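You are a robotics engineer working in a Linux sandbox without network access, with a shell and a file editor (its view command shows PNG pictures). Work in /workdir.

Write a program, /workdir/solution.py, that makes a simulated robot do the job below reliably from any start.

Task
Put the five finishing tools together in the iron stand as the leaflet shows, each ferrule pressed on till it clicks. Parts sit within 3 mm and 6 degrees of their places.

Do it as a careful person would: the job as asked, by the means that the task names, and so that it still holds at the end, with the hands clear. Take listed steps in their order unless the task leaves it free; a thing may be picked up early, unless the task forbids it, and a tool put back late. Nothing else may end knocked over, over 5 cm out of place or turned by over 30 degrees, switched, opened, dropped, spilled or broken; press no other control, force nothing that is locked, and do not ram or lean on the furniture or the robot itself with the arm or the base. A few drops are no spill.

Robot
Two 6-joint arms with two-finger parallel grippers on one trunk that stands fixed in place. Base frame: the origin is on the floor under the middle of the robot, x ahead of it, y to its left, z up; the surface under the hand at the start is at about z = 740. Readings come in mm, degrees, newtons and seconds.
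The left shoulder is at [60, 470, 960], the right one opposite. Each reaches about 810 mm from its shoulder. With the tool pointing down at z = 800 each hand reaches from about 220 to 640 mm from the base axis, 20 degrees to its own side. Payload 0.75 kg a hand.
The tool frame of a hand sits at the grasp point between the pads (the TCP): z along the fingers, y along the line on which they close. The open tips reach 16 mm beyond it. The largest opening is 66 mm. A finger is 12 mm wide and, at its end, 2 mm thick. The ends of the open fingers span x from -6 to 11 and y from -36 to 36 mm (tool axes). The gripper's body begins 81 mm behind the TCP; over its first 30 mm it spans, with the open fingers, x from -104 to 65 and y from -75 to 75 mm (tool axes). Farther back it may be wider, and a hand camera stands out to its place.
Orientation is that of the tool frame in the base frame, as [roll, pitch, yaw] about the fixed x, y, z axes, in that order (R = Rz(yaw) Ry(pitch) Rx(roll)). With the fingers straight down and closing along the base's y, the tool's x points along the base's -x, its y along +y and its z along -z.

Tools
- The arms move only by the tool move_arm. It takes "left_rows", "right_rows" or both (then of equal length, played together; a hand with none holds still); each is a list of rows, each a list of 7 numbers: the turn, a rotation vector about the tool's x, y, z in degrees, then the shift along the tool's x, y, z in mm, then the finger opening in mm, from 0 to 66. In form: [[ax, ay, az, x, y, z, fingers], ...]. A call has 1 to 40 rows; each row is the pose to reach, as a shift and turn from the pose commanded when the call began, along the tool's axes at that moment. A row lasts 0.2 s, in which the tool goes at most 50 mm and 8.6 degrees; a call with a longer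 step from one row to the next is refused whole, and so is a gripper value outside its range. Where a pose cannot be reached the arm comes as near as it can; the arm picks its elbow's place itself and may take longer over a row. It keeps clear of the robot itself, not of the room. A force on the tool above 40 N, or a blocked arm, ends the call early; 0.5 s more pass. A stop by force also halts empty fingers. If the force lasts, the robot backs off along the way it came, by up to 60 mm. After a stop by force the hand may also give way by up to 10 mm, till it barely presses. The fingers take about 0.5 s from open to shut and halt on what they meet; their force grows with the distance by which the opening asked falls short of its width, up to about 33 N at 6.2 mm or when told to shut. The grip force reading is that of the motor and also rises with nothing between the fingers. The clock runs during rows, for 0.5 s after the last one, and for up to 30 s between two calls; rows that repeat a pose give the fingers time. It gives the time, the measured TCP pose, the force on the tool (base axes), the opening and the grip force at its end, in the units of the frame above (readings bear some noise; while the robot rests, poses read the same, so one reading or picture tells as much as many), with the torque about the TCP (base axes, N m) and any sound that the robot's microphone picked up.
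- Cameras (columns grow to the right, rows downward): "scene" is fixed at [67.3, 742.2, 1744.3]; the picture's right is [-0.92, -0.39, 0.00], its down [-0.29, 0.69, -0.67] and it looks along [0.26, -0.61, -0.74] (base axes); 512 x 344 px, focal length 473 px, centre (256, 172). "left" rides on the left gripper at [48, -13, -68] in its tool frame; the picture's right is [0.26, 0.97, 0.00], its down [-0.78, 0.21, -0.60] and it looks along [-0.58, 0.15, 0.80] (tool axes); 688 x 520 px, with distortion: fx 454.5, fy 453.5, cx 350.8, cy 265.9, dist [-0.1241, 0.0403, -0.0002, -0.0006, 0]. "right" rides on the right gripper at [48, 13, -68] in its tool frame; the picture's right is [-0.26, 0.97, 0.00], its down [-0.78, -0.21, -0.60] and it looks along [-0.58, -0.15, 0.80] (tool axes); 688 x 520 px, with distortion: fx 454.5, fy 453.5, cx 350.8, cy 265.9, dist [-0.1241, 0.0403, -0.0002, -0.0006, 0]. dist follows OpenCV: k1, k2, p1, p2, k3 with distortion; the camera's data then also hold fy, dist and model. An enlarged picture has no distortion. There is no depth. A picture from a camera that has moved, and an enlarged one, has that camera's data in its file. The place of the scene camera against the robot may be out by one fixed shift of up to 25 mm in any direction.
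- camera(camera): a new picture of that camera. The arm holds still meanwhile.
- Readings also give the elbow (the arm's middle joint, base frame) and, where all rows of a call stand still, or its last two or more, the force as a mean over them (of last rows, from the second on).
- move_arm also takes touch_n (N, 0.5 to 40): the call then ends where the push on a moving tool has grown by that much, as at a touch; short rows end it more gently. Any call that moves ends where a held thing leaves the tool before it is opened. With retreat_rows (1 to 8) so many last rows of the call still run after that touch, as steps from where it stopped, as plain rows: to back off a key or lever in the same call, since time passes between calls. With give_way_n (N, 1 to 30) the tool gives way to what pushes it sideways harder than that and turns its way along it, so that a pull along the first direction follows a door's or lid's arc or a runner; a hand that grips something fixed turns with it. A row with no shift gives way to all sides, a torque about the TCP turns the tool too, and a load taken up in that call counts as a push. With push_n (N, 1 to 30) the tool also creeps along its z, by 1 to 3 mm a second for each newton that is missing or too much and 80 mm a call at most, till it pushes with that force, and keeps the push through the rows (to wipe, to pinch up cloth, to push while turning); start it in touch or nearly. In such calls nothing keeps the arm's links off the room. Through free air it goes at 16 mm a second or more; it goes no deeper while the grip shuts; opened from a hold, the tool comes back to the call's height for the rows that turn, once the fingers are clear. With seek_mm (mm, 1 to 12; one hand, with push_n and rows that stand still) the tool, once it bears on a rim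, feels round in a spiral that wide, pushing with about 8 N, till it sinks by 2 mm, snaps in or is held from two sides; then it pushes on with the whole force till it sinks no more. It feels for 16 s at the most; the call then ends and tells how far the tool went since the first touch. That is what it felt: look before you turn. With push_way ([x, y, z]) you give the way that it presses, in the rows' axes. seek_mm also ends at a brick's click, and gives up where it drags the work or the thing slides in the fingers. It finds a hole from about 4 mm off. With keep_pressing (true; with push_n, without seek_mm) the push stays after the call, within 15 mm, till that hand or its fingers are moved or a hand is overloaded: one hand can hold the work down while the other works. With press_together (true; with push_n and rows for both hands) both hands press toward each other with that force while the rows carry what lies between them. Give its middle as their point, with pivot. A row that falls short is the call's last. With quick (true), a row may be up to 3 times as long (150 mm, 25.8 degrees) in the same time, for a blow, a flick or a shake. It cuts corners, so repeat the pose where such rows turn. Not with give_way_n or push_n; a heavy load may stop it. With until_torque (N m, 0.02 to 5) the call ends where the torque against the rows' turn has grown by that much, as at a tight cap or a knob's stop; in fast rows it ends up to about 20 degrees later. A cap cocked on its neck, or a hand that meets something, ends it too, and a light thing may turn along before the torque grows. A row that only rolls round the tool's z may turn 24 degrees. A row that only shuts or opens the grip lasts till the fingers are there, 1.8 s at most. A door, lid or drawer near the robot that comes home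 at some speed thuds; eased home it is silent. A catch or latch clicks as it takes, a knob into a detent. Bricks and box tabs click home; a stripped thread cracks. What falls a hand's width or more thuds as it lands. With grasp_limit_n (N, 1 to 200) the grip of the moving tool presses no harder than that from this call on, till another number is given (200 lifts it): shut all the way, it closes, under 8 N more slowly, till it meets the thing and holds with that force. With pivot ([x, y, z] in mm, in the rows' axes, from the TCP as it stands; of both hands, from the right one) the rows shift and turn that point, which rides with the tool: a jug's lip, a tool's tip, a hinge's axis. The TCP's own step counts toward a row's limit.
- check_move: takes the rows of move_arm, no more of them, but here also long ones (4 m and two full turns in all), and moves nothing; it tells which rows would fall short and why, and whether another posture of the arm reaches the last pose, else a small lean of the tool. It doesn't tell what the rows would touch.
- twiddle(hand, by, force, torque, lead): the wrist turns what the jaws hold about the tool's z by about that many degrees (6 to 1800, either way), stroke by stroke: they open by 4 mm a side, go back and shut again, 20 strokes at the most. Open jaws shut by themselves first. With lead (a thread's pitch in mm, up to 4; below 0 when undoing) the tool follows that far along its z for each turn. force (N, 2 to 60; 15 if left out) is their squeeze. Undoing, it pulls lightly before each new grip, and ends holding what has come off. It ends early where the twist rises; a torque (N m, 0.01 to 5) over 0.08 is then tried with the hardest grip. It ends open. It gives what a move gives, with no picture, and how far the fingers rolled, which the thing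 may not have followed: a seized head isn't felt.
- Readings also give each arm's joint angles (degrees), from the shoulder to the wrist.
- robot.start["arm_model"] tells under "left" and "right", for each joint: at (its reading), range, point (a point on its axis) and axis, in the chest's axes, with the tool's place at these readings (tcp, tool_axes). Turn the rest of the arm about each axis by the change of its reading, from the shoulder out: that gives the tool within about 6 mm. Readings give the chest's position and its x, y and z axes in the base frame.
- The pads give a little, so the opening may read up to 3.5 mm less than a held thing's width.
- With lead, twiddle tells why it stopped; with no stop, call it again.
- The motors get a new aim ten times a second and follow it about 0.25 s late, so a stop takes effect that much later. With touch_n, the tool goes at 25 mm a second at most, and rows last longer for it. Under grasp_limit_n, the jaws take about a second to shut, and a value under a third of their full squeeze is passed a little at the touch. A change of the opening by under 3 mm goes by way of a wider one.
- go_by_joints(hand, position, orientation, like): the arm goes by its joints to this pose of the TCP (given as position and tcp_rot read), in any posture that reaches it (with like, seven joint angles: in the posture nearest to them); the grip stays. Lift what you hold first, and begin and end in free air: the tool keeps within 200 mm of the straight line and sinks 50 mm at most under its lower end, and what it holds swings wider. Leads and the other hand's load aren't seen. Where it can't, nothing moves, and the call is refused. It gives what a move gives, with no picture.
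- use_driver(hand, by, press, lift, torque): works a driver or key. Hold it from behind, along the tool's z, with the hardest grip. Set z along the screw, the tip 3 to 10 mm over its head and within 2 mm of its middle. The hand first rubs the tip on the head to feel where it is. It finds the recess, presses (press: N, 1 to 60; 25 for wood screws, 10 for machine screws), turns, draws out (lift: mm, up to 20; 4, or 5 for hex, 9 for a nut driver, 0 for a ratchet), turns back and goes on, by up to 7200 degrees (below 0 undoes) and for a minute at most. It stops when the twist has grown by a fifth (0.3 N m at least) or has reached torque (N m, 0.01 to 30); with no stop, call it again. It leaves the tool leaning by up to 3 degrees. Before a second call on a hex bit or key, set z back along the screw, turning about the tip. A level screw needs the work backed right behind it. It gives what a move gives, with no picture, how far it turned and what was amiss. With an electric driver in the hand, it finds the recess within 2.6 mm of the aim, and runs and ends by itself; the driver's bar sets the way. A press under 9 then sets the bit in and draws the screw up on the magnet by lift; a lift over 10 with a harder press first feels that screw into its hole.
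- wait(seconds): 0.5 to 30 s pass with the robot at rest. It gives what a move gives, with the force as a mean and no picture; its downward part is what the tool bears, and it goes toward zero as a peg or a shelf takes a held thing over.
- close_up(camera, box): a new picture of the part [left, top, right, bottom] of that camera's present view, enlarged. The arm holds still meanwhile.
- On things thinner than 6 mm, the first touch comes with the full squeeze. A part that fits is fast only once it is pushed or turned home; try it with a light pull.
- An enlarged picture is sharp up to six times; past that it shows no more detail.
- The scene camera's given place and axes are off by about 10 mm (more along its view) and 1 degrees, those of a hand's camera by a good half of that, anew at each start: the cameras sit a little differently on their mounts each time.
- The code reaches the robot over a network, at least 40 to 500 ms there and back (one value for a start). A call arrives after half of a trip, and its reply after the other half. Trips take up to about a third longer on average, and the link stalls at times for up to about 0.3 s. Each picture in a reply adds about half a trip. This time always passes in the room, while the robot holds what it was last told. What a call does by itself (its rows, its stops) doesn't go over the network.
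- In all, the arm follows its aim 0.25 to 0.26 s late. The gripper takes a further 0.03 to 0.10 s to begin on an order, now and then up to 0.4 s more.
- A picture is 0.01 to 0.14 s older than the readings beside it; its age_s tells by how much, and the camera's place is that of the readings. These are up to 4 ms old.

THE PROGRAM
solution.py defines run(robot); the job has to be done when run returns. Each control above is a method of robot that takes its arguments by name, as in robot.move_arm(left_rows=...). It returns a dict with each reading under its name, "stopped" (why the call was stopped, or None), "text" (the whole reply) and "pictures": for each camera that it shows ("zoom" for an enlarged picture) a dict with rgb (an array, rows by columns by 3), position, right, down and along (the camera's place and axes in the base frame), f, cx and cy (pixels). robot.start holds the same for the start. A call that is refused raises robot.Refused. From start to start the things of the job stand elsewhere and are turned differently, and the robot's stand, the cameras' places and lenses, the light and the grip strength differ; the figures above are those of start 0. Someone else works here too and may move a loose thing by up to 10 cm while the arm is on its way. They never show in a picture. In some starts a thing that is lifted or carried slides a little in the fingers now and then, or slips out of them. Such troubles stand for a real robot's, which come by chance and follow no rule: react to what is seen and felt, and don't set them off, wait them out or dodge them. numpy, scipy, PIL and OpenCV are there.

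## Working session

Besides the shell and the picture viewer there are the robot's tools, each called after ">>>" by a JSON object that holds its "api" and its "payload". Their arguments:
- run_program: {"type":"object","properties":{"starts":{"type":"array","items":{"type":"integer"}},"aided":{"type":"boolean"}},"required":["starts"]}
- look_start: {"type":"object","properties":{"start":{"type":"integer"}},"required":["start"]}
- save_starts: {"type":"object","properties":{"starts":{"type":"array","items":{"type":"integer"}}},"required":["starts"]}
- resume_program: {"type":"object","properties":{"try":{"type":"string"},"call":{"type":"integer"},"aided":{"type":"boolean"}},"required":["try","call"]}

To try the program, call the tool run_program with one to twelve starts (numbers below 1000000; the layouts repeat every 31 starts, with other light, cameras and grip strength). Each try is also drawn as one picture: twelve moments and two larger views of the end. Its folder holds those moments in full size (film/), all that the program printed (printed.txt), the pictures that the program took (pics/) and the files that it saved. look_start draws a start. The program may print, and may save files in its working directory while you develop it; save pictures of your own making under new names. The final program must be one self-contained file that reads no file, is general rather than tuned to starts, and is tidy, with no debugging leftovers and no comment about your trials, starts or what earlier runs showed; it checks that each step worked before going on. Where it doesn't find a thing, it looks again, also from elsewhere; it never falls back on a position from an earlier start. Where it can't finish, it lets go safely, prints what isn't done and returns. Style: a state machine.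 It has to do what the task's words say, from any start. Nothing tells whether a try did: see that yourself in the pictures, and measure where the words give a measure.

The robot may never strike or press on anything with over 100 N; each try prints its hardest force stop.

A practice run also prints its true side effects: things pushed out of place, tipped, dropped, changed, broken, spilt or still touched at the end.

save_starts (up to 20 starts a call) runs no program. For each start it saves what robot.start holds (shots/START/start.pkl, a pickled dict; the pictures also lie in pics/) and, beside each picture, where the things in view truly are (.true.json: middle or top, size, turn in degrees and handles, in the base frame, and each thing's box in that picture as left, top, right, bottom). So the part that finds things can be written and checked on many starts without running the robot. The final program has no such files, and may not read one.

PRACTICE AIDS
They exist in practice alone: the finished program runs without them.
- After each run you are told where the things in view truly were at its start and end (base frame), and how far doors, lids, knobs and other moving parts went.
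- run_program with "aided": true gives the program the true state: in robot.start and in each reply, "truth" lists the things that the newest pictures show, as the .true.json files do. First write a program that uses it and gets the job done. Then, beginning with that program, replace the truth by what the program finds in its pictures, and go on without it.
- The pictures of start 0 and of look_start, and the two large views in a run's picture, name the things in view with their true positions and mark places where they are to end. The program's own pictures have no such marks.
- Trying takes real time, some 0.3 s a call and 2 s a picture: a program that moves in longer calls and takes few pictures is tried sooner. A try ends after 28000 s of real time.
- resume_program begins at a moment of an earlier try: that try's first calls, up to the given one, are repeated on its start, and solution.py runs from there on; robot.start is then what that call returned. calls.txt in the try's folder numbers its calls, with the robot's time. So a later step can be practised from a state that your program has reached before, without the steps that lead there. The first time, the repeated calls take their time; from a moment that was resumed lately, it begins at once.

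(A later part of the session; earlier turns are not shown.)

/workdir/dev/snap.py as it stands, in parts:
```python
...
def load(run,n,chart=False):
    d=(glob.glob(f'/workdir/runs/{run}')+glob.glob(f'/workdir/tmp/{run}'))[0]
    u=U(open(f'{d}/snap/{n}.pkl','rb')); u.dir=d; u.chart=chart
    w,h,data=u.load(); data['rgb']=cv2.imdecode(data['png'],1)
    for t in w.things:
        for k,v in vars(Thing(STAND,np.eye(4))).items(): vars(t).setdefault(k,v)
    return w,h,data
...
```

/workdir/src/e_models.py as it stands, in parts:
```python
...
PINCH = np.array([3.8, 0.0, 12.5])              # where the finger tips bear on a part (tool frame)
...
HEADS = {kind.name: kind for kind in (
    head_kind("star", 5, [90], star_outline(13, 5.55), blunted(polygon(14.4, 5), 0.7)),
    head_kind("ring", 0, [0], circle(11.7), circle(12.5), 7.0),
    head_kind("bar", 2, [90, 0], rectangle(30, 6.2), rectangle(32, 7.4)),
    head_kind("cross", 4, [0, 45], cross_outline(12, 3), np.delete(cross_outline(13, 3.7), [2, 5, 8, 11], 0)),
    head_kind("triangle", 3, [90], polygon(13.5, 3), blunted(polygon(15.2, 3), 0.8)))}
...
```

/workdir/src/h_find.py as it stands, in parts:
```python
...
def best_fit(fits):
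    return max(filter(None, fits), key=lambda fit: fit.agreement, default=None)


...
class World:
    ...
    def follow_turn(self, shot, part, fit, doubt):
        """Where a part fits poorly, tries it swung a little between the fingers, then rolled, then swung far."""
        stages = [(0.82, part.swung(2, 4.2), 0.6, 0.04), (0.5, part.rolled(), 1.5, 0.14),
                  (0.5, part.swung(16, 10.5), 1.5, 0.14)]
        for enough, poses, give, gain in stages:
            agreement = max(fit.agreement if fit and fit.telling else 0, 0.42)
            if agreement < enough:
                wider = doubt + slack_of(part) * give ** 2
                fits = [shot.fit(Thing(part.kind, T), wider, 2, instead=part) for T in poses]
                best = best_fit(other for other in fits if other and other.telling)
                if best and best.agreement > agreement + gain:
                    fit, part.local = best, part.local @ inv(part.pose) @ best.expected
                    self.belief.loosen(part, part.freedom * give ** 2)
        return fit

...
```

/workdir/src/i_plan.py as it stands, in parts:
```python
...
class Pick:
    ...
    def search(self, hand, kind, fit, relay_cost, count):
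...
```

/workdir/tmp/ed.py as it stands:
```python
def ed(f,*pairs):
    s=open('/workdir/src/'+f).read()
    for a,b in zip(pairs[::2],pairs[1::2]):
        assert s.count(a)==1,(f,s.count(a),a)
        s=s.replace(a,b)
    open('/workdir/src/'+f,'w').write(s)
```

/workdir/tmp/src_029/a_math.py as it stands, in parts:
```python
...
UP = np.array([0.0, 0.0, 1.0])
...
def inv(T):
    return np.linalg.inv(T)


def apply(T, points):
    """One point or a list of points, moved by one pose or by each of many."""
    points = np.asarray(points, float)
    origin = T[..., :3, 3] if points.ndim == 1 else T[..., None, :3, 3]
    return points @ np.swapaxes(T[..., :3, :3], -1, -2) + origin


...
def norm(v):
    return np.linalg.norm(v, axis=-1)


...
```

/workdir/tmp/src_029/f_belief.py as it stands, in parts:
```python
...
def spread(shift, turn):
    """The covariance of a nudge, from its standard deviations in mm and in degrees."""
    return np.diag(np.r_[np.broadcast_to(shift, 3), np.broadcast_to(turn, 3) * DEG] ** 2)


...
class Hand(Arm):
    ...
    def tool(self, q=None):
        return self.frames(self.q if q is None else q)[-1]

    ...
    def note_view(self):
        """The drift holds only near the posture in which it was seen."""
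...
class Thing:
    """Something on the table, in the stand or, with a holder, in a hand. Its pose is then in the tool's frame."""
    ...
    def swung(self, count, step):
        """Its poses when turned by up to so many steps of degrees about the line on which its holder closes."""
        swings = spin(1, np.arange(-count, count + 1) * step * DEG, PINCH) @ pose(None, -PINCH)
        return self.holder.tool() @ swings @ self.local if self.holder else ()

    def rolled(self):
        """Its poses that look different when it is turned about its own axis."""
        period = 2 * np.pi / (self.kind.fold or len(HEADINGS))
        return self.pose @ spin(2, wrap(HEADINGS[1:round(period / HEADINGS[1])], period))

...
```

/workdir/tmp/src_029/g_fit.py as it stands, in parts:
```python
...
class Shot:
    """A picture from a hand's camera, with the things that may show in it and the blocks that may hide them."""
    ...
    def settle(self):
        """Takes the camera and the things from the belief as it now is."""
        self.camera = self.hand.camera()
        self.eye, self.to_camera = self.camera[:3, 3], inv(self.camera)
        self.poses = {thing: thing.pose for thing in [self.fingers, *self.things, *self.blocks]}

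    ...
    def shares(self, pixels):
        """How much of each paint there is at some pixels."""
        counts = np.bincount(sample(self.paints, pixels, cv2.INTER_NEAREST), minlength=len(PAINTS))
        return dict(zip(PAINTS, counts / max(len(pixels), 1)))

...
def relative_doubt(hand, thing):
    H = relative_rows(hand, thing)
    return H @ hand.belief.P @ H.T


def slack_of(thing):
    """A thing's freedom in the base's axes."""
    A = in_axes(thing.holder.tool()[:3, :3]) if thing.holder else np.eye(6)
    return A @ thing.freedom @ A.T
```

View /workdir/tmp/a.png

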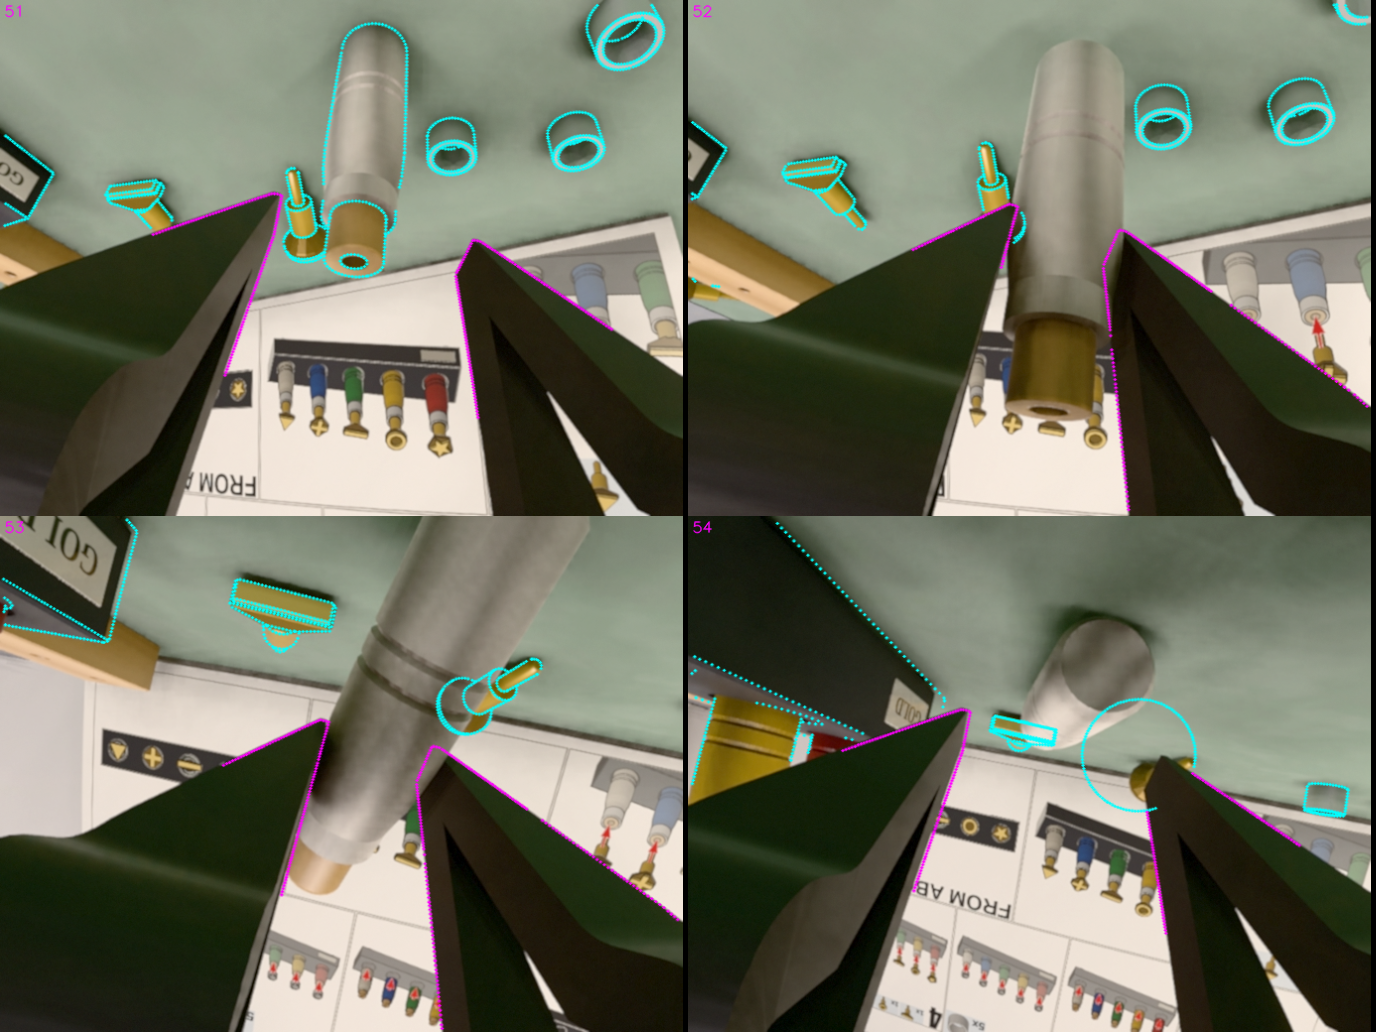

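```bash
cd /workdir; cat src/g_fit.py; cat src/f_belief.py | sed -n 95,214p; cat dev/t_held.py
```

```text
# ---------------------------------------------------------------------------------------------------------------------
# Laying shapes onto pictures
# ---------------------------------------------------------------------------------------------------------------------

class Shot:
    """A picture from a hand's camera, with the things that may show in it and the blocks that may hide them."""

    def __init__(self, hand, data, things, blocks):
        self.hand, self.q, self.things, self.blocks = hand, hand.q, things, blocks
        self.picture = Picture(data)
        self.fingers = Thing(Kind("fingers", finger_shape(round(hand.width, 1))), np.eye(4))
        self.fingers.holder = hand
        self.fields, self.fits = {}, {}
        tint = tints(self.picture.rgb)
        first = hand.table_tint is None
        hand.table_tint = table_tint(tint, TABLE_TINT if first else hand.table_tint, 0.1 if first else 0.035)
        tint -= hand.table_tint.astype(np.float32)
        self.paints = paints(tint)
        self.brass = self.painted("yellow") & brassy(tint)

    def settle(self):
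        """Takes the camera and the things from the belief as it now is."""
        self.camera = self.hand.camera()
        self.eye, self.to_camera = self.camera[:3, 3], inv(self.camera)
        self.poses = {thing: thing.pose for thing in [self.fingers, *self.things, *self.blocks]}

    def shed(self):
        """Frees the memory that only fitting needs."""
        self.picture, self.fields = Picture(self.picture.data), {}
        return self

    def pixels(self, points):
        return self.picture.project(apply(self.to_camera, points))

    def in_view(self, points):
        local = apply(self.to_camera, points)
        return (local[..., 2] > 0.6 * norm(local)) & self.picture.inside(self.picture.project(local))

    def may_show(self, thing):
        middle, radius = apply(self.to_camera @ self.poses[thing], thing.kind.shape.middle), thing.kind.shape.radius
        border = -(radius + 15) * self.picture.focal[0] / max(middle[2] - radius, 1)
        return middle[2] + radius > 0.6 * norm(middle) and self.picture.inside(self.picture.project(middle), border)

    def plainly_shows(self, thing):
        corners = apply(thing.pose, thing.kind.shape.corners)
        return self.in_view(corners).all() and self.hidden(corners, self.screens(thing, thing.pose)).mean() < 0.25

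    def painted(self, *names):
        return np.isin(self.paints, [PAINTS.index(name) for name in names])

    def shares(self, pixels):
        """How much of each paint there is at some pixels."""
        counts = np.bincount(sample(self.paints, pixels, cv2.INTER_NEAREST), minlength=len(PAINTS))
        return dict(zip(PAINTS, counts / max(len(pixels), 1)))

    def on_level(self, pixels, height):
        """Where the rays through pixels meet a level at a height over the table."""
        rays = self.picture.rays(pixels) @ self.camera[:3, :3].T
        return self.eye + rays * (TABLE + height - self.eye[2]) / np.minimum(rays[..., 2:], -0.05)

    def scale(self, point):
        """Pixels to the mm."""
        return self.picture.focal[0] / max(apply(self.to_camera, point)[2], 40)

    def screens(self, thing, T):
        """The others that may hide some of a thing at a pose."""
        def cone(shape, place):
            sight = apply(place, shape.middle) - self.eye
            return unit(sight), np.arcsin(min((shape.radius + 4) / norm(sight), 1)) * 1.1

        axis, angle = cone(thing.kind.shape, T)
        cones = {other: cone(other.kind.shape, place) for other, place in self.poses.items() if other is not thing}
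        return [other for other, (way, width) in cones.items() if way @ axis > np.cos(min(angle + width, np.pi))]

    def hidden(self, points, screens):
        hidden = np.zeros(len(points), bool)
        for other in screens:
            into = inv(self.poses[other])
            grow = 0.7 if other is self.fingers else 0.3
            hidden |= other.kind.shape.hides(apply(into, self.eye), apply(into, points), grow)
        return hidden

    def outline(self, shape, T, screens, level=0):
        """The edge points of a shape that show: in the base frame, in the picture, and their normals there."""
        points, pixels, normals = self.picture.halved(level).outline(shape, self.to_camera @ T, 3)
        points = apply(T, points)
        shown = ~self.hidden(points, screens)
        return points[shown], pixels[shown], normals[shown]

    def silhouette(self, thing, grow=0):
        """A mask of the picture where a thing is."""
        mask = np.zeros(self.picture.rgb.shape[:2], np.uint8)
        for piece in [thing.kind.shape.corners] if thing.kind is FERRULE else thing.kind.shape.pieces:
            corners = apply(self.to_camera @ thing.pose, piece)
            if len(corners) == 8:
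                corners = np.concatenate([np.linspace(corners, other, 7) for other in corners]).reshape(-1, 3)
            corners = corners[corners[:, 2] > 0.55 * norm(corners)]
            if len(corners) > 2:
                hull = cv2.convexHull(np.round(self.picture.project(corners)).astype(np.int32))
                cv2.fillConvexPoly(mask, hull, 1)
                cv2.polylines(mask, [hull], True, 1, 2 * grow + 1)
        return mask.view(bool)

    def field(self, level):
        if level not in self.fields:
            self.fields[level] = cv2.GaussianBlur(edge_field(self.picture.halved(level).tone), (0, 0), 0.9)
        return self.fields[level]

    def motion(self, T, points, normals, level=0):
        """How far nudges of a thing at T move its points along directions in the picture."""
        local = apply(self.to_camera, points)
        picture = self.picture.halved(level)
        gradient = np.c_[normals, -(normals * local[:, :2]).sum(1) / local[:, 2]] * picture.focal[0] / local[:, 2:]
        gradient *= 1 + 2 * picture.dist[0] * (local[:, :2] ** 2).sum(1, keepdims=True) / local[:, 2:] ** 2 * 0.7
        gradient = gradient @ self.camera[:3, :3].T
        return np.c_[gradient, np.cross(points - T[:3, 3], gradient)]

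    def roughly(self, shape, T):
        """How well a shape lies on the picture's edges, at the best of some shifts by a few mm."""
        level = int(np.clip(np.log2(self.scale(T[:3, 3]) / 0.65), 0, 3))
        _, pixels, normals = self.picture.halved(level).outline(shape, self.to_camera @ T, 2.5, exact=False)
        shifts = np.array(list(itertools.product(range(-4, 5), repeat=2)))
        field = sample(self.field(level), pixels + shifts[:, None])
        return (field * doubled(normals)).sum((1, 2)).max() / (len(pixels) + 8)

    def misfit(self, shape, T, instead=None):
        """The share of a shape's area in which the picture shows brass beyond it or no brass in it."""
        thing = Thing(Kind("trial", shape), T)
        own = self.silhouette(thing)
        near = cv2.dilate(own.view(np.uint8), np.ones((int(7 * self.scale(T[:3, 3])),) * 2)).view(bool)
        for other in set(self.screens(thing, T)) - {instead}:
            near &= ~self.silhouette(other, 1)
        wrong = np.where(own, self.painted("table"), self.painted("yellow")) & near
        return cv2.erode(wrong.view(np.uint8), np.ones((2, 2))).sum() / max((own & near).sum(), 1)

    def search(self, kind, T, doubt, screens, count):
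        """The few likeliest poses near T, by trying all shifts of a few bent outlines; and the picture level used."""
        shape = kind.shape
        points, pixels, normals = self.outline(shape, T, screens)
        if len(points) < 10:
            return [], 0
        moves = np.stack([self.motion(T, points, normals * 0 + way) for way in np.eye(2)], 1)
        shift = moves.mean(0)
        blur = shift @ doubt @ shift.T
        root = np.linalg.cholesky(doubt)
        _, sizes, modes = np.linalg.svd(np.einsum("px,pxn->pn", normals, moves - shift) @ root, full_matrices=False)
        sizes /= np.sqrt(len(points))
        wide = np.sqrt(np.linalg.eigvalsh(blur)[-1])
        coarsest = np.log2(self.scale(points.mean(0)) * min(shape.radius, 22) / 14)
        level = int(np.clip(min(np.log2(max(wide / 4, sizes[0])), coarsest), 0, 3))
        if max(wide, sizes[0]) < 1.2 * 2 ** level:
            return [T], level

        reach = int(min(3 * wide / 2 ** level, 90)) + 2
        field = np.pad(self.field(level), ((reach, reach), (reach, reach), (0, 0)))
        offsets = np.stack(np.meshgrid(*[np.arange(-reach, reach + 1)] * 2), -1) * 2 ** level
        penalty = 0.008 * (offsets @ np.linalg.inv(blur + np.eye(2)) * offsets).sum(-1)
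        some = slice(None, None, len(points) // 90 + 1)
        local, ways = apply(inv(T), points[some]), doubled(normals[some])
        steps = [min(int(size / 2 ** level / 1.1), most) for size, most in zip(sizes, (6, 2, 1))]
        picture, found = self.picture.halved(level), []
        for amounts in itertools.product(*[np.arange(-k, k + 1) * 2.6 / (k + 0.5) for k in steps]):
            if norm(amounts) < 2.7:
                bend = root @ (np.array(amounts) @ modes[:3])
                bent = nudged(T, bend - doubt @ shift.T @ np.linalg.solve(blur, shift @ bend))
                spots = picture.project(apply(self.to_camera @ bent, local))
                score = -penalty - 0.008 * norm(amounts) ** 2
                for (x, y), way in zip(np.clip(np.round(spots), 0, picture.size - 1).astype(int), ways / len(ways)):
                    score += field[y:y + 2 * reach + 1, x:x + 2 * reach + 1] @ way
                offset = offsets.reshape(-1, 2)[score.argmax()]
                sight = spots.mean(0) + [[0, 0], offset / 2 ** level]
                swing = pose(turn_onto(*picture.rays(sight)))
                found.append((score.max(), self.camera @ swing @ self.to_camera @ bent))
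        return [place for _, place in sorted(found, key=lambda option: -option[0])[:count]], level

    def fit(self, thing, doubt, count=1, pinned=False, instead=None):
        """The best fit of a thing within a doubt about its pose, or None where too little of it would show.
        Pinned, its place in the picture is about right even though the camera's is in doubt."""
        kind, T = thing.kind, thing.pose
        screens = lambda place: [other for other in self.screens(thing, place) if other is not instead]
        sight = unit(thing.middle - self.eye)
        across = np.c_[np.linalg.svd(sight[None])[2][1:], np.zeros((2, 3))] @ transport(thing.middle - T[:3, 3])
        if pinned:
            doubt = np.linalg.inv(np.linalg.inv(doubt) + across.T @ across / 3.5 ** 2)
        starts, level = self.search(kind, T, doubt, screens(T), count)
        fits = [Fit(self, kind, T, doubt, start, screens(start), level) for start in starts]
        return max((fit for fit in fits if fit.count), key=lambda fit: fit.agreement, default=None)


class Fit:
    """A shape laid onto a picture's edges: its pose, how well the edges agree with it and what they tell."""

    def __init__(self, shot, kind, expected, doubt, T, screens, coarse):
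        self.kind, self.expected, self.count, self.agreement = kind, expected, 0, 0.0
        scale = shot.scale(apply(T, kind.shape.middle))
        prior = np.linalg.inv(doubt)
        finer = [(level, blur) for level in range(coarse, -1, -1) for blur in (1.3, 0.9)]
        for level, blur in [(coarse, 2.6), (coarse, 1.8), *finer]:
            blur += 0.05 * scale / 2 ** level
            points, pixels, normals = shot.outline(kind.shape, T, screens, level)
            if len(points) < 8:
                return
            offsets, strengths = shot.picture.halved(level).edge_candidates(pixels, normals, int(2.5 * blur) + 2)
            best = (np.log(strengths + 1e-3) - offsets ** 2 / (4 * blur ** 2)).argmax(1)
            rest, strength = offsets[np.arange(len(best)), best], strengths[np.arange(len(best)), best]
            weights = np.clip((strength - 1.3) / 3, 0, 1) / (1 + (rest / blur) ** 2 / 2) ** 2
            J = np.c_[shot.motion(T, points, normals, level), np.ones(len(points))]     # last: all edges seem fatter
            if kind.fold == 0:
                J[:, 3:6] -= np.outer(J[:, 3:6] @ T[:3, 2], T[:3, 2])
            weighted = J.T * weights * min(1, 60 / len(points)) / (0.5 * blur) ** 2
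            H, g = weighted @ J, weighted @ rest
            share = H[:6, 6] / (H[6, 6] + 1 / 0.35 ** 2)
            H, g = H[:6, :6] - np.outer(share, H[6, :6]), g[:6] - share * g[6]
            step = np.linalg.solve(H + prior, g + prior @ gap(T, expected))
            T = nudged(T, step)
        self.pose, self.count, self.agreement = T, len(points), weights.mean()
        self.shown = len(points) / len(shot.outline(kind.shape, T, [])[0].tolist() or [0])
        self.whole = self.shown * shot.in_view(apply(T, kind.shape.corners)).mean()
        self.shares = shot.shares(pixels - normals * max(1.2 * scale, 2))
        self.seen = shot.to_camera @ T
        self.beyond = np.linalg.solve(H + 1e-3 * prior, g - H @ step)       # what the edges alone would add
        floor = spread(0.02 + 3e-4 * norm(T[:3, 3] - shot.eye), 0.05)
        self.information = np.linalg.solve(np.eye(6) + H @ floor, H)

    @property
    def telling(self):
        """Whether enough of the shape would show to judge by."""
        return self.count >= 25 and self.shown >= 0.2

    @property
    def good(self):
        return self.telling and self.agreement > (0.5 if self.shown > 0.4 else 0.6)

    def observer(self, hand, thing):
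        def observe():
            T = thing.pose
            return gap(T, hand.camera() @ self.seen) + self.beyond, relative_rows(hand, thing)
        return observe

    def surprise(self, hand, thing, slack=0.0):
        """The squared distance of the fit from the belief, in standard deviations."""
        rest, H = self.observer(hand, thing)()
        doubt = H @ hand.belief.P @ H.T + slack
        return rest @ np.linalg.solve(np.eye(6) + self.information @ doubt, self.information @ rest)


def relative_rows(hand, thing):
    """How the errors nudge a thing as seen from a hand's camera."""
    return thing.rows(hand.belief) - hand.camera_rows(thing.pose[:3, 3])


def relative_doubt(hand, thing):
    H = relative_rows(hand, thing)
    return H @ hand.belief.P @ H.T


def slack_of(thing):
    """A thing's freedom in the base's axes."""
    A = in_axes(thing.holder.tool()[:3, :3]) if thing.holder else np.eye(6)
    return A @ thing.freedom @ A.T
    def frames(self, q):
        return links(self.origin, q + self.offsets + self.drift + self.flex * sag(q))

    def tool(self, q=None):
        return self.frames(self.q if q is None else q)[-1]

    def joints(self, T):
        """The readings at which the tool truly has a pose."""
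        q = joints_for(self.origin, T) - self.offsets - self.drift
        return q - self.flex * sag(q)

    def tool_rows(self, point):
        """How the errors nudge the tool about a point."""
        J = self.motion(point)
        return self.belief.rows(self, np.c_[J, J, J * sag(self.q), transport(point - self.origin[:3, 3]), J * 0])

    def motion(self, point):
        """How each joint nudges the tool about a point."""
        frames = self.frames(self.q)
        return transport(point - frames[-1][:3, 3]) @ jacobian(frames)

    def camera(self):
        return self.tool() @ self.mount

    def camera_rows(self, point):
        J = transport(point - self.camera()[:3, 3]) @ in_axes(self.tool()[:3, :3])
        return self.tool_rows(point) + self.belief.rows(self, np.c_[np.zeros((6, 24)), J])

    def note_view(self):
        """The drift holds only near the posture in which it was seen."""
        keep = 0.98 * np.exp(-norm(self.q - self.seen_at) / (25 * DEG))
        self.seen_at, self.drift = self.q, self.drift * keep
        rows = slice(self.block.start + 6, self.block.start + 12)
        self.belief.P[rows] *= keep
        self.belief.P[:, rows] *= keep
        fresh = self.DOUBT ** 2 * 0.006 ** 2 * (1 - keep)
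        fresh[6:12] = self.DRIFT ** 2 * (1 - keep ** 2)
        self.belief.loosen(self, np.diag(fresh))


class Thing:
    """Something on the table, in the stand or, with a holder, in a hand. Its pose is then in the tool's frame."""

    def __init__(self, kind, T, colour=None):
        self.kind, self.local, self.colour = kind, T, colour
        self.hits = self.misses = 0         # how often pictures showed it, and how often they have not since
        self.likeness = {}                  # the evidence for each motif of a head, or each colour of a handle
        self.close_looks = self.relays = self.troubles = 0
        self.failed_grips = []              # the tool poses at which it could not be taken where it is now
        self.source = T                     # how it lay when it was last taken from the table
        self.clicked = False
        self.holder = None
        self.fitted = False
        self.block = slice(0, 0)            # its place in the belief

    @property
    def name(self):
        return f"{self.colour or ''} {self.kind.name}".strip()

    @property
    def certain(self):
        return self.hits > 1 and (self.close_looks > 0 or self.kind.name not in HEADS)

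    @property
    def lead(self):
        """By how much more a head looks like its kind than like any other."""
        return max(self.likeness[self.kind] - sorted(self.likeness.values())[-2], 0)

    @property
    def loose(self):
        return not (self.holder or self.fitted or self.kind is STAND)

    @property
    def pose(self):
        return self.holder.tool() @ self.local if self.holder else self.local

    @property
    def middle(self):
        return apply(self.pose, self.kind.shape.middle)

    @property
    def freedom(self):
        """The covariance of how it may give by about a mm."""
        if self.holder:
            lever = transport(self.local[:3, 3] - PINCH)
            return lever @ spread((1, 0.3, 1), (1.5, 3.5, 1.5)) @ lever.T
        if self.fitted:
            return spread((0.3, 0.3, 0.25), (0.15, 0.15, 3))
        if self.kind is STAND:
            return spread((1, 1, 0.005), (0.002, 0.002, 0.5))
        if abs(self.local[2, 2]) > 0.97:
            return spread((1, 1, 0.01), (0.02, 0.02, 4))
        if self.kind.name not in HEADS:
            return spread((1, 1, 0.03), (0.1, 0.1, 2.5))
        return spread((1, 1, 0.3), (1.5, 1.5, 2.5))

    def swung(self, count, step):
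        """Its poses when turned by up to so many steps of degrees about the line on which its holder closes."""
        swings = spin(1, np.arange(-count, count + 1) * step * DEG, PINCH) @ pose(None, -PINCH)
        return self.holder.tool() @ swings @ self.local if self.holder else ()

    def rolled(self):
        """Its poses that look different when it is turned about its own axis."""
        period = 2 * np.pi / (self.kind.fold or len(HEADINGS))
        return self.pose @ spin(2, wrap(HEADINGS[1:round(period / HEADINGS[1])], period))

    def turned_from(self, local):
        """Whether it lies much otherwise in the fingers than it did."""
        return norm(gap(local, self.local)[3:]) > 9 * DEG

    def correct(self, step):
        axis = self.local[:3, 2]
        idle = axis * (axis @ step[3:]) * (self.kind.fold == 0)       # a round thing's spin cannot be seen
        self.local = nudged(self.local, step - np.r_[0, 0, 0, idle])

    def rows(self, belief):
        """How the errors nudge it."""
        if not self.holder:
            return belief.rows(self, np.eye(6))
        return self.holder.tool_rows(self.pose[:3, 3]) + belief.rows(self, in_axes(self.holder.tool()[:3, :3]))
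import sys,time,re
sys.path.insert(0,'/workdir/dev')
from snap import *
ims=[];names=[]
for a in sys.argv[1:]:
    run,n=a.split(':'); w,h,d=load(run,n); th=h.load; before=th.local.copy(); t=time.time()
    sh=w.digest(h,d); f=sh.fits.get(th); g=gap(before,th.local)
    print(a,th.name,f and f'{f.agreement:.2f} shown {f.shown:.2f}',th.misses,g/[1,1,1,DEG,DEG,DEG],f'{time.time()-t:.1f}s')
    ims.append(draw(sh,[th])); names.append(a)
mont(ims,4,440,names)
```

```bash
cd /workdir; cat dev/snap.py; cat > tmp/t1.py <<'EOF'
import sys
sys.path.insert(0,'/workdir/dev')
from snap import *
run,n=sys.argv[1].split(':')
w,h,d=load(run,n); part=h.load
shot=Shot(h,d,w.things,w.chart.blocks); h.note_view(); shot.settle()
doubt=2*relative_doubt(h,part)+spread(.15,.15)
fit=shot.fit(part,doubt+slack_of(part)*.09,2)
def show(t,f): print(t, f and f'ag {f.agreement:.2f} n {f.count} shown {f.shown:.2f} whole {f.whole:.2f} pinch {apply(inv(f.pose)@h.tool(),PINCH).round(1)} shares { {k:round(v,2) for k,v in f.shares.items() if v>.1} }')
show('base',fit)
for name,poses,give in (('sw',part.swung(2,4.2),.6),('roll',part.rolled(),1.5),('far',part.swung(16,10.5),1.5)):
    for k,T in enumerate(poses):
        f=shot.fit(Thing(part.kind,T),doubt+slack_of(part)*give**2,2,instead=part)
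        if f and f.telling and f.agreement>.42: show(f'{name}{k}',f)
EOF
OMP_NUM_THREADS=1 python tmp/t1.py 030_start147:52; sed -n 1,75p src/h_find.py
```

```text
import sys,os,pickle,glob
sys.path.insert(0,'/workdir/dev')
from lib import *
from mont import mont
import lib
KINDS={'stand':STAND,'handle':HANDLE,'ferrule':FERRULE,**HEADS}
class U(pickle.Unpickler):
    def persistent_load(s,p):
        if p[0]=='kind': return KINDS[p[1]]
        if p[0]=='class': return getattr(lib,p[1])
        if p[0]=='chart':
            c=Chart()
            if s.chart:
                z=np.load(s.dir+'/chart.npz'); c.clutter=z['clutter']; c.wall=z['wall'].astype(np.float32); old=Chart.carve; Chart.carve=staticmethod(lambda _:(c.clutter,c.wall<=0)); c=Chart([1]); Chart.carve=staticmethod(old)
            return c
        return None
_blank=Chart()
def load(run,n,chart=False):
    d=(glob.glob(f'/workdir/runs/{run}')+glob.glob(f'/workdir/tmp/{run}'))[0]
    u=U(open(f'{d}/snap/{n}.pkl','rb')); u.dir=d; u.chart=chart
    w,h,data=u.load(); data['rgb']=cv2.imdecode(data['png'],1)
    for t in w.things:
        for k,v in vars(Thing(STAND,np.eye(4))).items(): vars(t).setdefault(k,v)
    return w,h,data
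def draw(shot,things,scale=1,gam=.7):
    im=cv2.resize((255*(shot.picture.rgb/255.)**gam).astype(np.uint8),None,fx=scale,fy=scale,interpolation=cv2.INTER_CUBIC)
    shot.settle()
    for t in things:
        X,u,n=shot.outline(t.kind.shape,t.pose,shot.screens(t,t.pose))
        for a in u: cv2.circle(im,tuple(int(v) for v in np.round(((a+.5)*scale-.5)*8)),8,(0,255,255) if not t.holder else (255,0,255),-1,cv2.LINE_AA,3)
    return im
def view(run,n,scale=1):
    w,h,d=load(run,n); sh=w.digest(h,d)
    return draw(sh,w.things+[sh.fingers],scale)
if __name__=='__main__':
    ns=sys.argv[2:]
    mont([view(sys.argv[1],n) for n in ns],min(2,len(ns)) if len(ns)<5 else 3,688 if len(ns)<5 else 560,ns)
base ag 0.48 n 198 shown 0.94 whole 0.94 pinch [ 1.70 -1.20 56.20] shares {'yellow': np.float64(0.1), 'white': np.float64(0.43), 'dark': np.float64(0.36)}
sw0 ag 0.49 n 198 shown 0.94 whole 0.94 pinch [ 1.70 -1.20 56.30] shares {'yellow': np.float64(0.11), 'white': np.float64(0.43), 'dark': np.float64(0.36)}
sw1 ag 0.49 n 198 shown 0.94 whole 0.94 pinch [ 1.60 -1.20 56.30] shares {'yellow': np.float64(0.1), 'white': np.float64(0.42), 'dark': np.float64(0.37)}
sw2 ag 0.49 n 199 shown 0.95 whole 0.95 pinch [ 1.70 -1.20 56.20] shares {'yellow': np.float64(0.1), 'white': np.float64(0.42), 'dark': np.float64(0.37)}
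sw3 ag 0.50 n 197 shown 0.93 whole 0.93 pinch [ 1.50 -1.20 56.40] shares {'white': np.float64(0.43), 'dark': np.float64(0.4)}
sw4 ag 0.48 n 199 shown 0.95 whole 0.95 pinch [ 1.70 -1.20 56.30] shares {'yellow': np.float64(0.1), 'white': np.float64(0.43), 'dark': np.float64(0.36)}
far15 ag 0.48 n 198 shown 0.94 whole 0.94 pinch [ 1.90 -1.30 56.10] shares {'white': np.float64(0.43), 'dark': np.float64(0.37)}
far16 ag 0.48 n 198 shown 0.94 whole 0.94 pinch [ 1.80 -1.30 56.10] shares {'yellow': np.float64(0.11), 'white': np.float64(0.42), 'dark': np.float64(0.36)}
far17 ag 0.46 n 198 shown 0.93 whole 0.93 pinch [ 3.10 -1.90 55.10] shares {'white': np.float64(0.42), 'dark': np.float64(0.42)}
far18 ag 0.50 n 204 shown 0.96 whole 0.96 pinch [ 1.70 -1.20 57.90] shares {'table': np.float64(0.13), 'yellow': np.float64(0.19), 'white': np.float64(0.32), 'dark': np.float64(0.35)}
far19 ag 0.49 n 203 shown 0.95 whole 0.95 pinch [ 1.50 -1.00 58.20] shares {'table': np.float64(0.14), 'yellow': np.float64(0.19), 'white': np.float64(0.33), 'dark': np.float64(0.33)}
far28 ag 0.57 n 88 shown 0.53 whole 0.46 pinch [-17.40 -18.70  57.80] shares {'white': np.float64(0.6), 'dark': np.float64(0.4)}
far29 ag 0.92 n 79 shown 0.58 whole 0.50 pinch [ -8.60 -26.40  56.90] shares {'green': np.float64(0.13), 'dark': np.float64(0.87)}
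# ---------------------------------------------------------------------------------------------------------------------
# Finding things that are not known yet
# ---------------------------------------------------------------------------------------------------------------------

COLOURS = [colour for colour, _ in TOOLS]
MAP_CORNER, MAP_SIZE = np.array([60.0, -480.0]), (780, 1100)      # 1 mm cells, rows along x
LEVELS = np.array([9, 14, 19, 24, 29, 35, 55, 77, 87, 91, 101, 119, 132, 200])
PLATFORM = 175                                                      # the robot's own platform reaches to this x
BACK = 570                                                          # up to this x no leaflet stands
WORK_AREA = np.array([[175, -400], [800, 540]])
ANYWHERE = spread((60, 60, 0), (0, 0, 10))                          # the doubt about a thing that is seen anew


def opened(mask, rows, columns=None):
    return cv2.morphologyEx(mask.view(np.uint8), cv2.MORPH_OPEN, np.ones((rows, columns or rows))).view(bool)


def closed(mask, size):
    return cv2.morphologyEx(mask.view(np.uint8), cv2.MORPH_CLOSE, np.ones((size, size))).view(bool)


def signed_distance(mask):
    outside, inside = (cv2.distanceTransform(side.astype(np.uint8), cv2.DIST_L2, 5) for side in (~mask, mask))
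    return np.minimum(outside, 500) - np.clip(inside - 1, 0, 500)


def in_work_area(points):
    return ((points[..., :2] > WORK_AREA[0]) & (points[..., :2] < WORK_AREA[1])).all(-1)


def explained(shot, grow):
    """The mask of the fingers and of all known things."""
    return np.any([shot.silhouette(thing, grow) for thing in [shot.fingers, *shot.things] if shot.may_show(thing)], 0)


def rings(shot, height, radii, mask, least):
    """The centres of level rings of some radii at a height, the clearest first."""
    corners = shot.on_level(shot.picture.size * np.array([[0, 0], [0, 1], [1, 0], [1, 1]]), height)[:, :2]
    low, high = np.maximum(corners.min(0), WORK_AREA[0]), np.minimum(corners.max(0), WORK_AREA[1])
    if (high - low).min() < 30:
        return []
    x, y = np.meshgrid(*map(np.arange, low, high))
    points = np.dstack([x, y, x * 0 + TABLE + height])
    pixels = shot.pixels(points)
    valid = shot.in_view(points) & (sample(mask.view(np.uint8), pixels) > 0)
    field = edge_field(sample(shot.picture.halved(0).tone, pixels)) * valid[..., None]
    offsets = np.stack(np.meshgrid(*[np.arange(-15.0, 16)] * 2), -1).reshape(-1, 2)
    band = sum(np.exp(-(norm(offsets) - radius) ** 2 / 1.2) for radius in radii)
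    kernel = (doubled(unit(offsets)) * (band / band.sum())[:, None]).reshape(31, 31, 2)
    score = sum(cv2.filter2D(field[..., k].astype(np.float32), -1, kernel[..., k]) for k in (0, 1))
    peaks = (score > least) & (score == cv2.dilate(score, np.ones((13, 13))))
    return points[peaks][np.argsort(-score[peaks])[:8]]


def blobs(shot, mask, least, most):
    """The patches of a mask whose area lies between two values (square mm), each as its pixels."""
    count, labels, stats, _ = cv2.connectedComponentsWithStats(closed(mask, 5).view(np.uint8))
    for k in np.flatnonzero(stats[1:, cv2.CC_STAT_AREA] > least) + 1:
        pixels = np.argwhere(labels == k)[:, ::-1]
        middle = shot.on_level(pixels.mean(0), 10)
        if least < len(pixels) / shot.scale(middle) ** 2 < most and in_work_area(middle):
            yield pixels


def best_fit(fits):
    return max(filter(None, fits), key=lambda fit: fit.agreement, default=None)


def try_poses(shot, kind, poses, give, count=2, instead=None):
    """The best fit of a kind from a few of many rough poses; give is how far off they may be, in mm."""
    scored = [(shot.roughly(kind.shape, T), k) for k, T in enumerate(poses)] if len(poses) > count else None
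    chosen = [poses[k] for _, k in sorted(scored, reverse=True)[:count]] if scored else poses
    things = [Thing(kind, T) for T in chosen]
    return best_fit(shot.fit(thing, relative_doubt(shot.hand, thing) + thing.freedom * give ** 2 + spread(0.1, 0.1),
                             pinned=True, instead=instead) for thing in things)
```

```bash
cd /workdir; for d in runs/029_* runs/030_*; do grep -H -o 'pic[0-9]* .*[a-z]*\*:[0-9.]*/\([0-9][0-9]\+\|[4-9]\)\.[0-9]' $d/log.txt | sed 's/runs.//; s/.log.txt//' | awk '{print $1,$2,$NF}'; done
```

```text
029_start124:pic36 wide yell*:0.71/6.3
029_start125:pic72 wide bar*:0.47/7.8
029_start127:pic118 zoom bar*:0.76/4.2
029_start128:pic55 wide gree*:0.66/5.9
029_start128:pic61 wide blue*:0.61/6.0
029_start128:pic75 wide ferr*:0.69/4.6
029_start130:pic57 wide gree*:0.77/4.6
029_start131:pic127 zoom bar*:0.79/4.3
029_start132:pic114 wide whit*:0.84/7.2
029_start134:pic46 wide yell*:0.75/4.6
029_start134:pic51 wide gree*:0.53/4.5
029_start134:pic52 wide gree*:0.82/4.0
029_start135:pic34 wide yell*:0.69/4.5
029_start135:pic39 wide gree*:0.73/4.1
030_start139:pic45 wide gree*:0.55/4.3
030_start139:pic46 wide gree*:0.67/5.5
030_start143:pic130 zoom bar*:0.62/4.3
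030_start143:pic132 zoom bar*:0.64/5.0
030_start147:pic52 wide whit*:0.92/112.9
```

```bash
cd /workdir; cat > tmp/t2.py <<'EOF'
import sys,re,glob
sys.path.insert(0,'/workdir/dev')
from snap import *
import collections
res=collections.defaultdict(list)
for d in sorted(glob.glob('/workdir/runs/030_*')):
    run=d.split('/')[-1]
    ns=[int(m.group(1)) for l in open(d+'/log.txt') for m in [re.search(r'pic(\d+) .*\*:',l)] if m]
    for n in ns[::6]:
        w,h,dd=load(run,n); part=h.load
        if not part: continue
        shot=Shot(h,dd,w.things,w.chart.blocks); h.note_view(); shot.settle()
        doubt=2*relative_doubt(h,part)+spread(.15,.15)
        f=shot.fit(part,doubt+slack_of(part)*.09,2)
        if f: res[part.kind.name if part.kind.name not in HEADS else 'head'].append((f.shares['dark'],f.agreement,f.count,norm(apply(f.pose-f.expected,part.kind.grip*UP))))
for k,v in res.items(): print(k,len(v),'\n',np.percentile(v,[0,10,50,90,100],axis=0).round(2))
EOF
OMP_NUM_THREADS=1 python tmp/t2.py; sed -n 1,203p src/e_models.py
```

```text
head 39 
 [[   0.00    0.54   21.00    0.06]
 [   0.00    0.60  118.80    0.13]
 [   0.06    0.68  185.00    0.34]
 [   0.17    0.76  198.00    1.03]
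 [   0.31    0.85  206.00    1.65]]
handle 33 
 [[   0.04    0.40  159.00    0.07]
 [   0.10    0.60  173.20    0.09]
 [   0.20    0.72  189.00    0.32]
 [   0.34    0.84  196.80    1.43]
 [   0.36    0.88  198.00    2.57]]
ferrule 46 
 [[   0.00    0.42  162.00    0.01]
 [   0.00    0.79  193.00    0.04]
 [   0.16    0.86  218.00    0.08]
 [   0.39    0.91  225.50    0.91]
 [   0.75    0.92  238.00    1.67]]
# ---------------------------------------------------------------------------------------------------------------------
# The things. A part's frame has z along its axis, from its lower end as it sits in the stand.
# ---------------------------------------------------------------------------------------------------------------------

TOOLS = [("red", "star"), ("yellow", "ring"), ("green", "bar"), ("blue", "cross"), ("white", "triangle")]
SOCKETS = [-100.0, -50.0, 0.0, 50.0, 100.0]     # along the stand's x, from the label, which is on its -y side
LABEL = np.array([(x, -24, z) for x in range(-115, -80, 4) for z in (12, 14, 19, 24, 26)], float)
STAND_HEIGHT, SOCKET_DEPTH = 34.0, 24.0
HANDLE_LENGTH, TENON_LENGTH, TANG_LENGTH = 90.0, 13.4, 20.0
PINCH = np.array([3.8, 0.0, 12.5])              # where the finger tips bear on a part (tool frame)
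HEADINGS = np.arange(60) * 6 * DEG


def polygon(radius, count, first=90):
    return circle(radius, count) @ rz(first * DEG)[:2, :2].T


def stand_shape():
    rings = [level(rectangle(250, 48), 2.8), level(rectangle(250, 48), 33.2), level(rectangle(248.4, 46.4), 34)]
    shape = Shape().loft(rings, creases=(1,))
    for x in SOCKETS:
        shape.rim(12.4, 32.8, centre=(x, 0))
    return shape.solid(rings[0], level(rectangle(250, 48), 32.5))


def handle_shape():
    shoulder = HANDLE_LENGTH - TENON_LENGTH
    body = [(10.9, 0), (11.8, 0.8), (11.8, 52), (11.3, 60), (10.25, 67), (9.9, 71), (9.9, shoulder)]
    tenon = [(7.5, shoulder), (7.5, HANDLE_LENGTH)]
    shape = Shape().turned(body + tenon, creases=(7,)).rim(3.37, HANDLE_LENGTH)
    return shape.turned_solid(body).turned_solid(tenon)


def ferrule_shape():
    shape = Shape().turned([(9.84, 0), (9.84, 13.5)], creases=(0, 1))
    shape.rim(7.73, 13.5, wall=1).rim(7.73, 0, facing=-1, wall=1)
    for k in range(12):
        shape.solid(*[level(circle(r, 12)[[k - 1, k]], z) for r in (8.0, 9.9) for z in (0, 13.5)])
    return shape


def head_shape(motif, plate, bore=None):
    tang = [(1.1, 0.25), (2.1, 0.85), (2.7, 1.8), (2.95, 2.95), (2.95, TANG_LENGTH)]
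    shank = [(6.5, TANG_LENGTH), (6.5, 38.1)]
    root = polygon(6.5, len(plate), heading(plate[0] + plate[1]) / DEG - 180 / len(plate))
    flare = [level(root, 38.1), level(plate, 45), level(plate, 48)]
    face = [level(motif, 48), level(motif, 51.1)]
    shape = Shape().turned(tang + shank, creases=(4, 5, 6)).loft(flare, creases=(2,)).loft(face, creases=(0, 1))
    if bore:
        shape.rim(bore, 51.1)
    shape.turned_solid(tang).turned_solid(shank).solid(*flare)
    for ends in zip(motif, np.roll(motif, 1, 0)) if len(motif) in (10, 12) else [motif]:
        shape.solid(*[level(np.r_[ends, [[0, 0]]], z) for z in (48, 51.1)])
    return shape


def blunted(outline, cut):
    ends = [outline + cut * unit(np.roll(outline, way, 0) - outline) for way in (1, -1)]
    return np.stack(ends, 1).reshape(-1, 2)


def star_outline(outer, inner):
    return np.stack([polygon(outer, 5), polygon(inner, 5, 126)], 1).reshape(-1, 2)


def cross_outline(length, width):
    arm = np.array([[length, -width], [length, width], [width, width]])
    return np.concatenate([arm @ rz(k * np.pi / 2)[:2, :2].T for k in range(4)])


def finger_rings(side):
    sections = [(-19.4, 18.76, 5.0, 24.5, -35), (-1.08, 8.77, -0.11, 1.74, 15.82)]
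    return [level(np.array([[x1, y0], [x1, y1], [x0, y1], [x0, y0]])[::side] * [1, side], z)
            for x0, x1, y0, y1, z in sections]


@lru_cache(64)
def finger_shape(opening):
    """Both fingers, as far as the hand's camera sees them."""
    shape = Shape()
    for side in (1, -1):
        rings = [ring + [0, side * opening / 2, 0] for ring in finger_rings(side)]
        root = level(rectangle(54, 25) + [2, side * (opening / 2 + 18.5)], -44)
        shape.loft(rings).solid(*rings).solid(rings[0], root, root - 14 * UP)
    shape.edges = shape.edges[shape.edges[:, [2, 5]].min(1) > -22]
    return shape


def finger_points():
    """Points on the +y finger of the shut gripper, each with the room that it needs."""
    base, tip = finger_rings(1)
    points = []
    for z in (15.8, 12, 8, 3, -3, -10, -18, -26, -35, -46, -60):
        a, b, c, d = tip + (base - tip) * (15.82 - max(z, -46)) / 50.82
        ring = np.r_[[a, d], np.linspace(b, c, 3 + int((16 - z) / 24))]
        points.append(np.c_[ring[:, :2], np.full(len(ring), z), np.full(len(ring), 0.05 * (16 - z))])
    return np.concatenate(points)


FINGER = finger_points()
PADS = np.linspace(*[np.linspace(ring[0], ring[3], 3) for ring in finger_rings(1)], 15)[6:].reshape(-1, 3)
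SHUT_FINGERS = hull_planes(np.concatenate([ring[1:3] * [1, side, 1] for ring in finger_rings(1) for side in (1, -1)]))
GRIPPER = np.array([(x, y, -89, 16) for x in (-7, 9) for y in range(-65, 66, 13)]
                   + [(x, y, z, 17) for x, z in ((-100, -122), (-87, -116), (-73, -110)) for y in (-13, 0, 13)]
                   + [(26, 0, -94, 16), (42, 0, -90, 17), (56, 14, -82, 19), (56, -14, -82, 19), (-12, 0, -118, 34),
                      (-48, 0, -115, 23), (-90, 0, -135, 28), (0, 0, -152, 45), (0, 0, -200, 48)], float)


def gripper_balls(opening):
    finger = FINGER + [0, opening / 2, 0, 0]
    return np.r_[finger, finger * [1, -1, 1, 1], GRIPPER]


def resting(shape, R):
    """The pose of a shape that is turned by R and rests on the table, with its middle over the origin."""
    middle = R @ shape.middle
    return pose(R, [-middle[0], -middle[1], TABLE - (shape.corners @ R[2]).min()])


def lying(shape, roll, balance):
    """How a shape comes to rest on its side, given the height of its centre of mass."""
    options = [resting(shape, ry(tilt * DEG) @ rz(roll * DEG)) for tilt in range(70, 91)]
    return min(options, key=lambda T: apply(T, [0, 0, balance])[2])


def tolerance(aside, height, tilt, turn):
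    return np.array([aside, aside, height, tilt * DEG, tilt * DEG, turn * DEG])


@dataclass(eq=False)
class Kind:
    name: str
    shape: Shape
    rests: list = ()                # the poses in which it rests on the table, the usual one first
    fold: int = 1                   # how many turns about its axis look alike; 0 for all


@dataclass(eq=False, kw_only=True)
class Part(Kind):
    grip: float                     # the height at which the fingers take it
    width: float                    # its width there
    grip_tolerance: np.ndarray
    lean_range: np.ndarray          # the angles between the fingers and its axis at which it can be held
    leans: np.ndarray               # those at which it can be fitted
    seat: float                     # the height of its place on its bearer
    depth: float                    # how deep the two engage
    safe_depth: float               # from which depth on it may be let go
    capture: float                  # how far off the middle it still goes in

    def __post_init__(self):
        self.natural_lean = np.arccos(self.rests[0][2, 2])
        self.most_askew = 0.6 if self.natural_lean else 0.35
        self.grasps = self.grasp(*np.meshgrid(self.leans, [0, np.pi], HEADINGS, indexing="ij"))
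        self.fouling = np.where(self.fouls(self.grasps, self.width + 0.8), np.inf, 0)

    def grasp(self, lean, roll, around):
        """Tool poses in the part's frame. Rolled by 0 the camera is below the fingers, by pi above them."""
        tools = spin(2, around) @ spin(1, np.pi - lean) @ spin(2, roll) @ pose(None, -PINCH)
        tools[..., 2, 3] += self.grip - np.clip(self.leans[0] - lean, 0, 0.3) * 17      # steep ones shun a flare
        return tools

    def fouls(self, grasps, opening):
        """Whether the fingers' inner faces would meet the part at an opening."""
        pads = PADS + [0, opening / 2, 0]
        return self.shape.distance(apply(grasps, np.r_[pads, pads * [1, -1, 1]])).min(-1) < 0


def alike(kind, T):
    """The poses that look like T, turned about the part's axis."""
    return T @ spin(2, HEADINGS[::len(HEADINGS) // kind.fold if kind.fold else 1])


def nearest_alike(kind, T, other):
    poses = alike(kind, T)
    return poses[np.trace(inv(other) @ poses, axis1=1, axis2=2).argmax()]


def head_kind(name, fold, rolls, *outlines):
    shape = head_shape(*outlines)
    return Part(name, shape, [lying(shape, roll, 34) for roll in rolls] + [resting(shape, ry(np.pi))], fold,
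                grip=29, width=13, grip_tolerance=tolerance(1.1, 0.8, 2.2, 3),
                lean_range=np.array([30, 140]) * DEG, leans=np.arange(63, 92, 7) * DEG,
                seat=HANDLE_LENGTH - TANG_LENGTH, depth=TANG_LENGTH, safe_depth=12, capture=1.3)


def round_kind(name, shape, **details):
    return Part(name, shape, [resting(shape, np.eye(3)), resting(shape, ry(np.pi / 2))], 0, **details)


STAND = Kind("stand", stand_shape(), [pose(None, (0, 0, TABLE))])
HANDLE = round_kind("handle", handle_shape(), grip=56, width=23.5, grip_tolerance=tolerance(1.6, 2, 3, 4),
                    lean_range=np.array([0, 84]) * DEG, leans=np.arange(0, 81, 8) * DEG,
                    seat=STAND_HEIGHT - SOCKET_DEPTH, depth=SOCKET_DEPTH, safe_depth=14, capture=2.4)
FERRULE = round_kind("ferrule", ferrule_shape(), grip=8.5, width=19.7, grip_tolerance=tolerance(1.1, 1, 2.2, 5),
                     lean_range=np.array([0, 74]) * DEG, leans=np.arange(0, 71, 7) * DEG,
                     seat=HANDLE_LENGTH - TENON_LENGTH, depth=TENON_LENGTH, safe_depth=4, capture=0.75)
HEADS = {kind.name: kind for kind in (
    head_kind("star", 5, [90], star_outline(13, 5.55), blunted(polygon(14.4, 5), 0.7)),
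    head_kind("ring", 0, [0], circle(11.7), circle(12.5), 7.0),
    head_kind("bar", 2, [90, 0], rectangle(30, 6.2), rectangle(32, 7.4)),
    head_kind("cross", 4, [0, 45], cross_outline(12, 3), np.delete(cross_outline(13, 3.7), [2, 5, 8, 11], 0)),
    head_kind("triangle", 3, [90], polygon(13.5, 3), blunted(polygon(15.2, 3), 0.8)))}
TANGS = {name: replace(kind, grip=10.5, width=5.9) for name, kind in HEADS.items()}     # held so, only to move them
```

```bash
cd /workdir; cat > tmp/e1.py <<'EOF'
import sys; sys.path.insert(0,'tmp')
from ed import ed
ed('h_find.py', "best = best_fit(other for other in fits if other and other.telling)",
 "best = best_fit(other for other in fits if other and other.telling and other.in_place)")
ed('g_fit.py', """    def observer(self, hand, thing):
""", """    @property
    def in_place(self):
        \"\"\"Whether a part's grip has stayed about where it was expected, and its outline is not a finger's.\"\"\"
        return norm(apply(self.pose - self.expected, self.kind.grip * UP)) < 6 and self.shares["dark"] < 0.6

    def observer(self, hand, thing):
""")
EOF
python tmp/e1.py; python build.py dev; OMP_NUM_THREADS=1 python dev/t_held.py 030_start147:52 029_start125:72 029_start131:127 030_start143:130 029_start132:114 030_start146:136
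```

```text
030_start147:52 white handle 0.49 shown 0.94 0 [ 1.12  1.07 -0.51 -1.22 -1.21  0.54] 2.6s
029_start125:72 bar 0.47 shown 0.91 0 [ 6.70 -1.01  3.83  0.40 10.83 -0.97] 2.9s
029_start131:127 bar 0.79 shown 0.33 0 [-1.81 -0.18  3.76  0.03 -5.37 -0.54] 0.2s
030_start143:130 bar 0.62 shown 0.93 0 [ 1.99  0.52  3.45 -0.46  5.22 -0.39] 0.6s
029_start132:114 white handle 0.62 shown 0.86 0 [-3.81 -1.48  4.02  0.85 -0.84  0.84] 0.6s
030_start146:136 triangle 0.70 shown 0.91 0 [-0.33 -0.25  0.35  9.00 -0.26 -4.09] 1.8s
```

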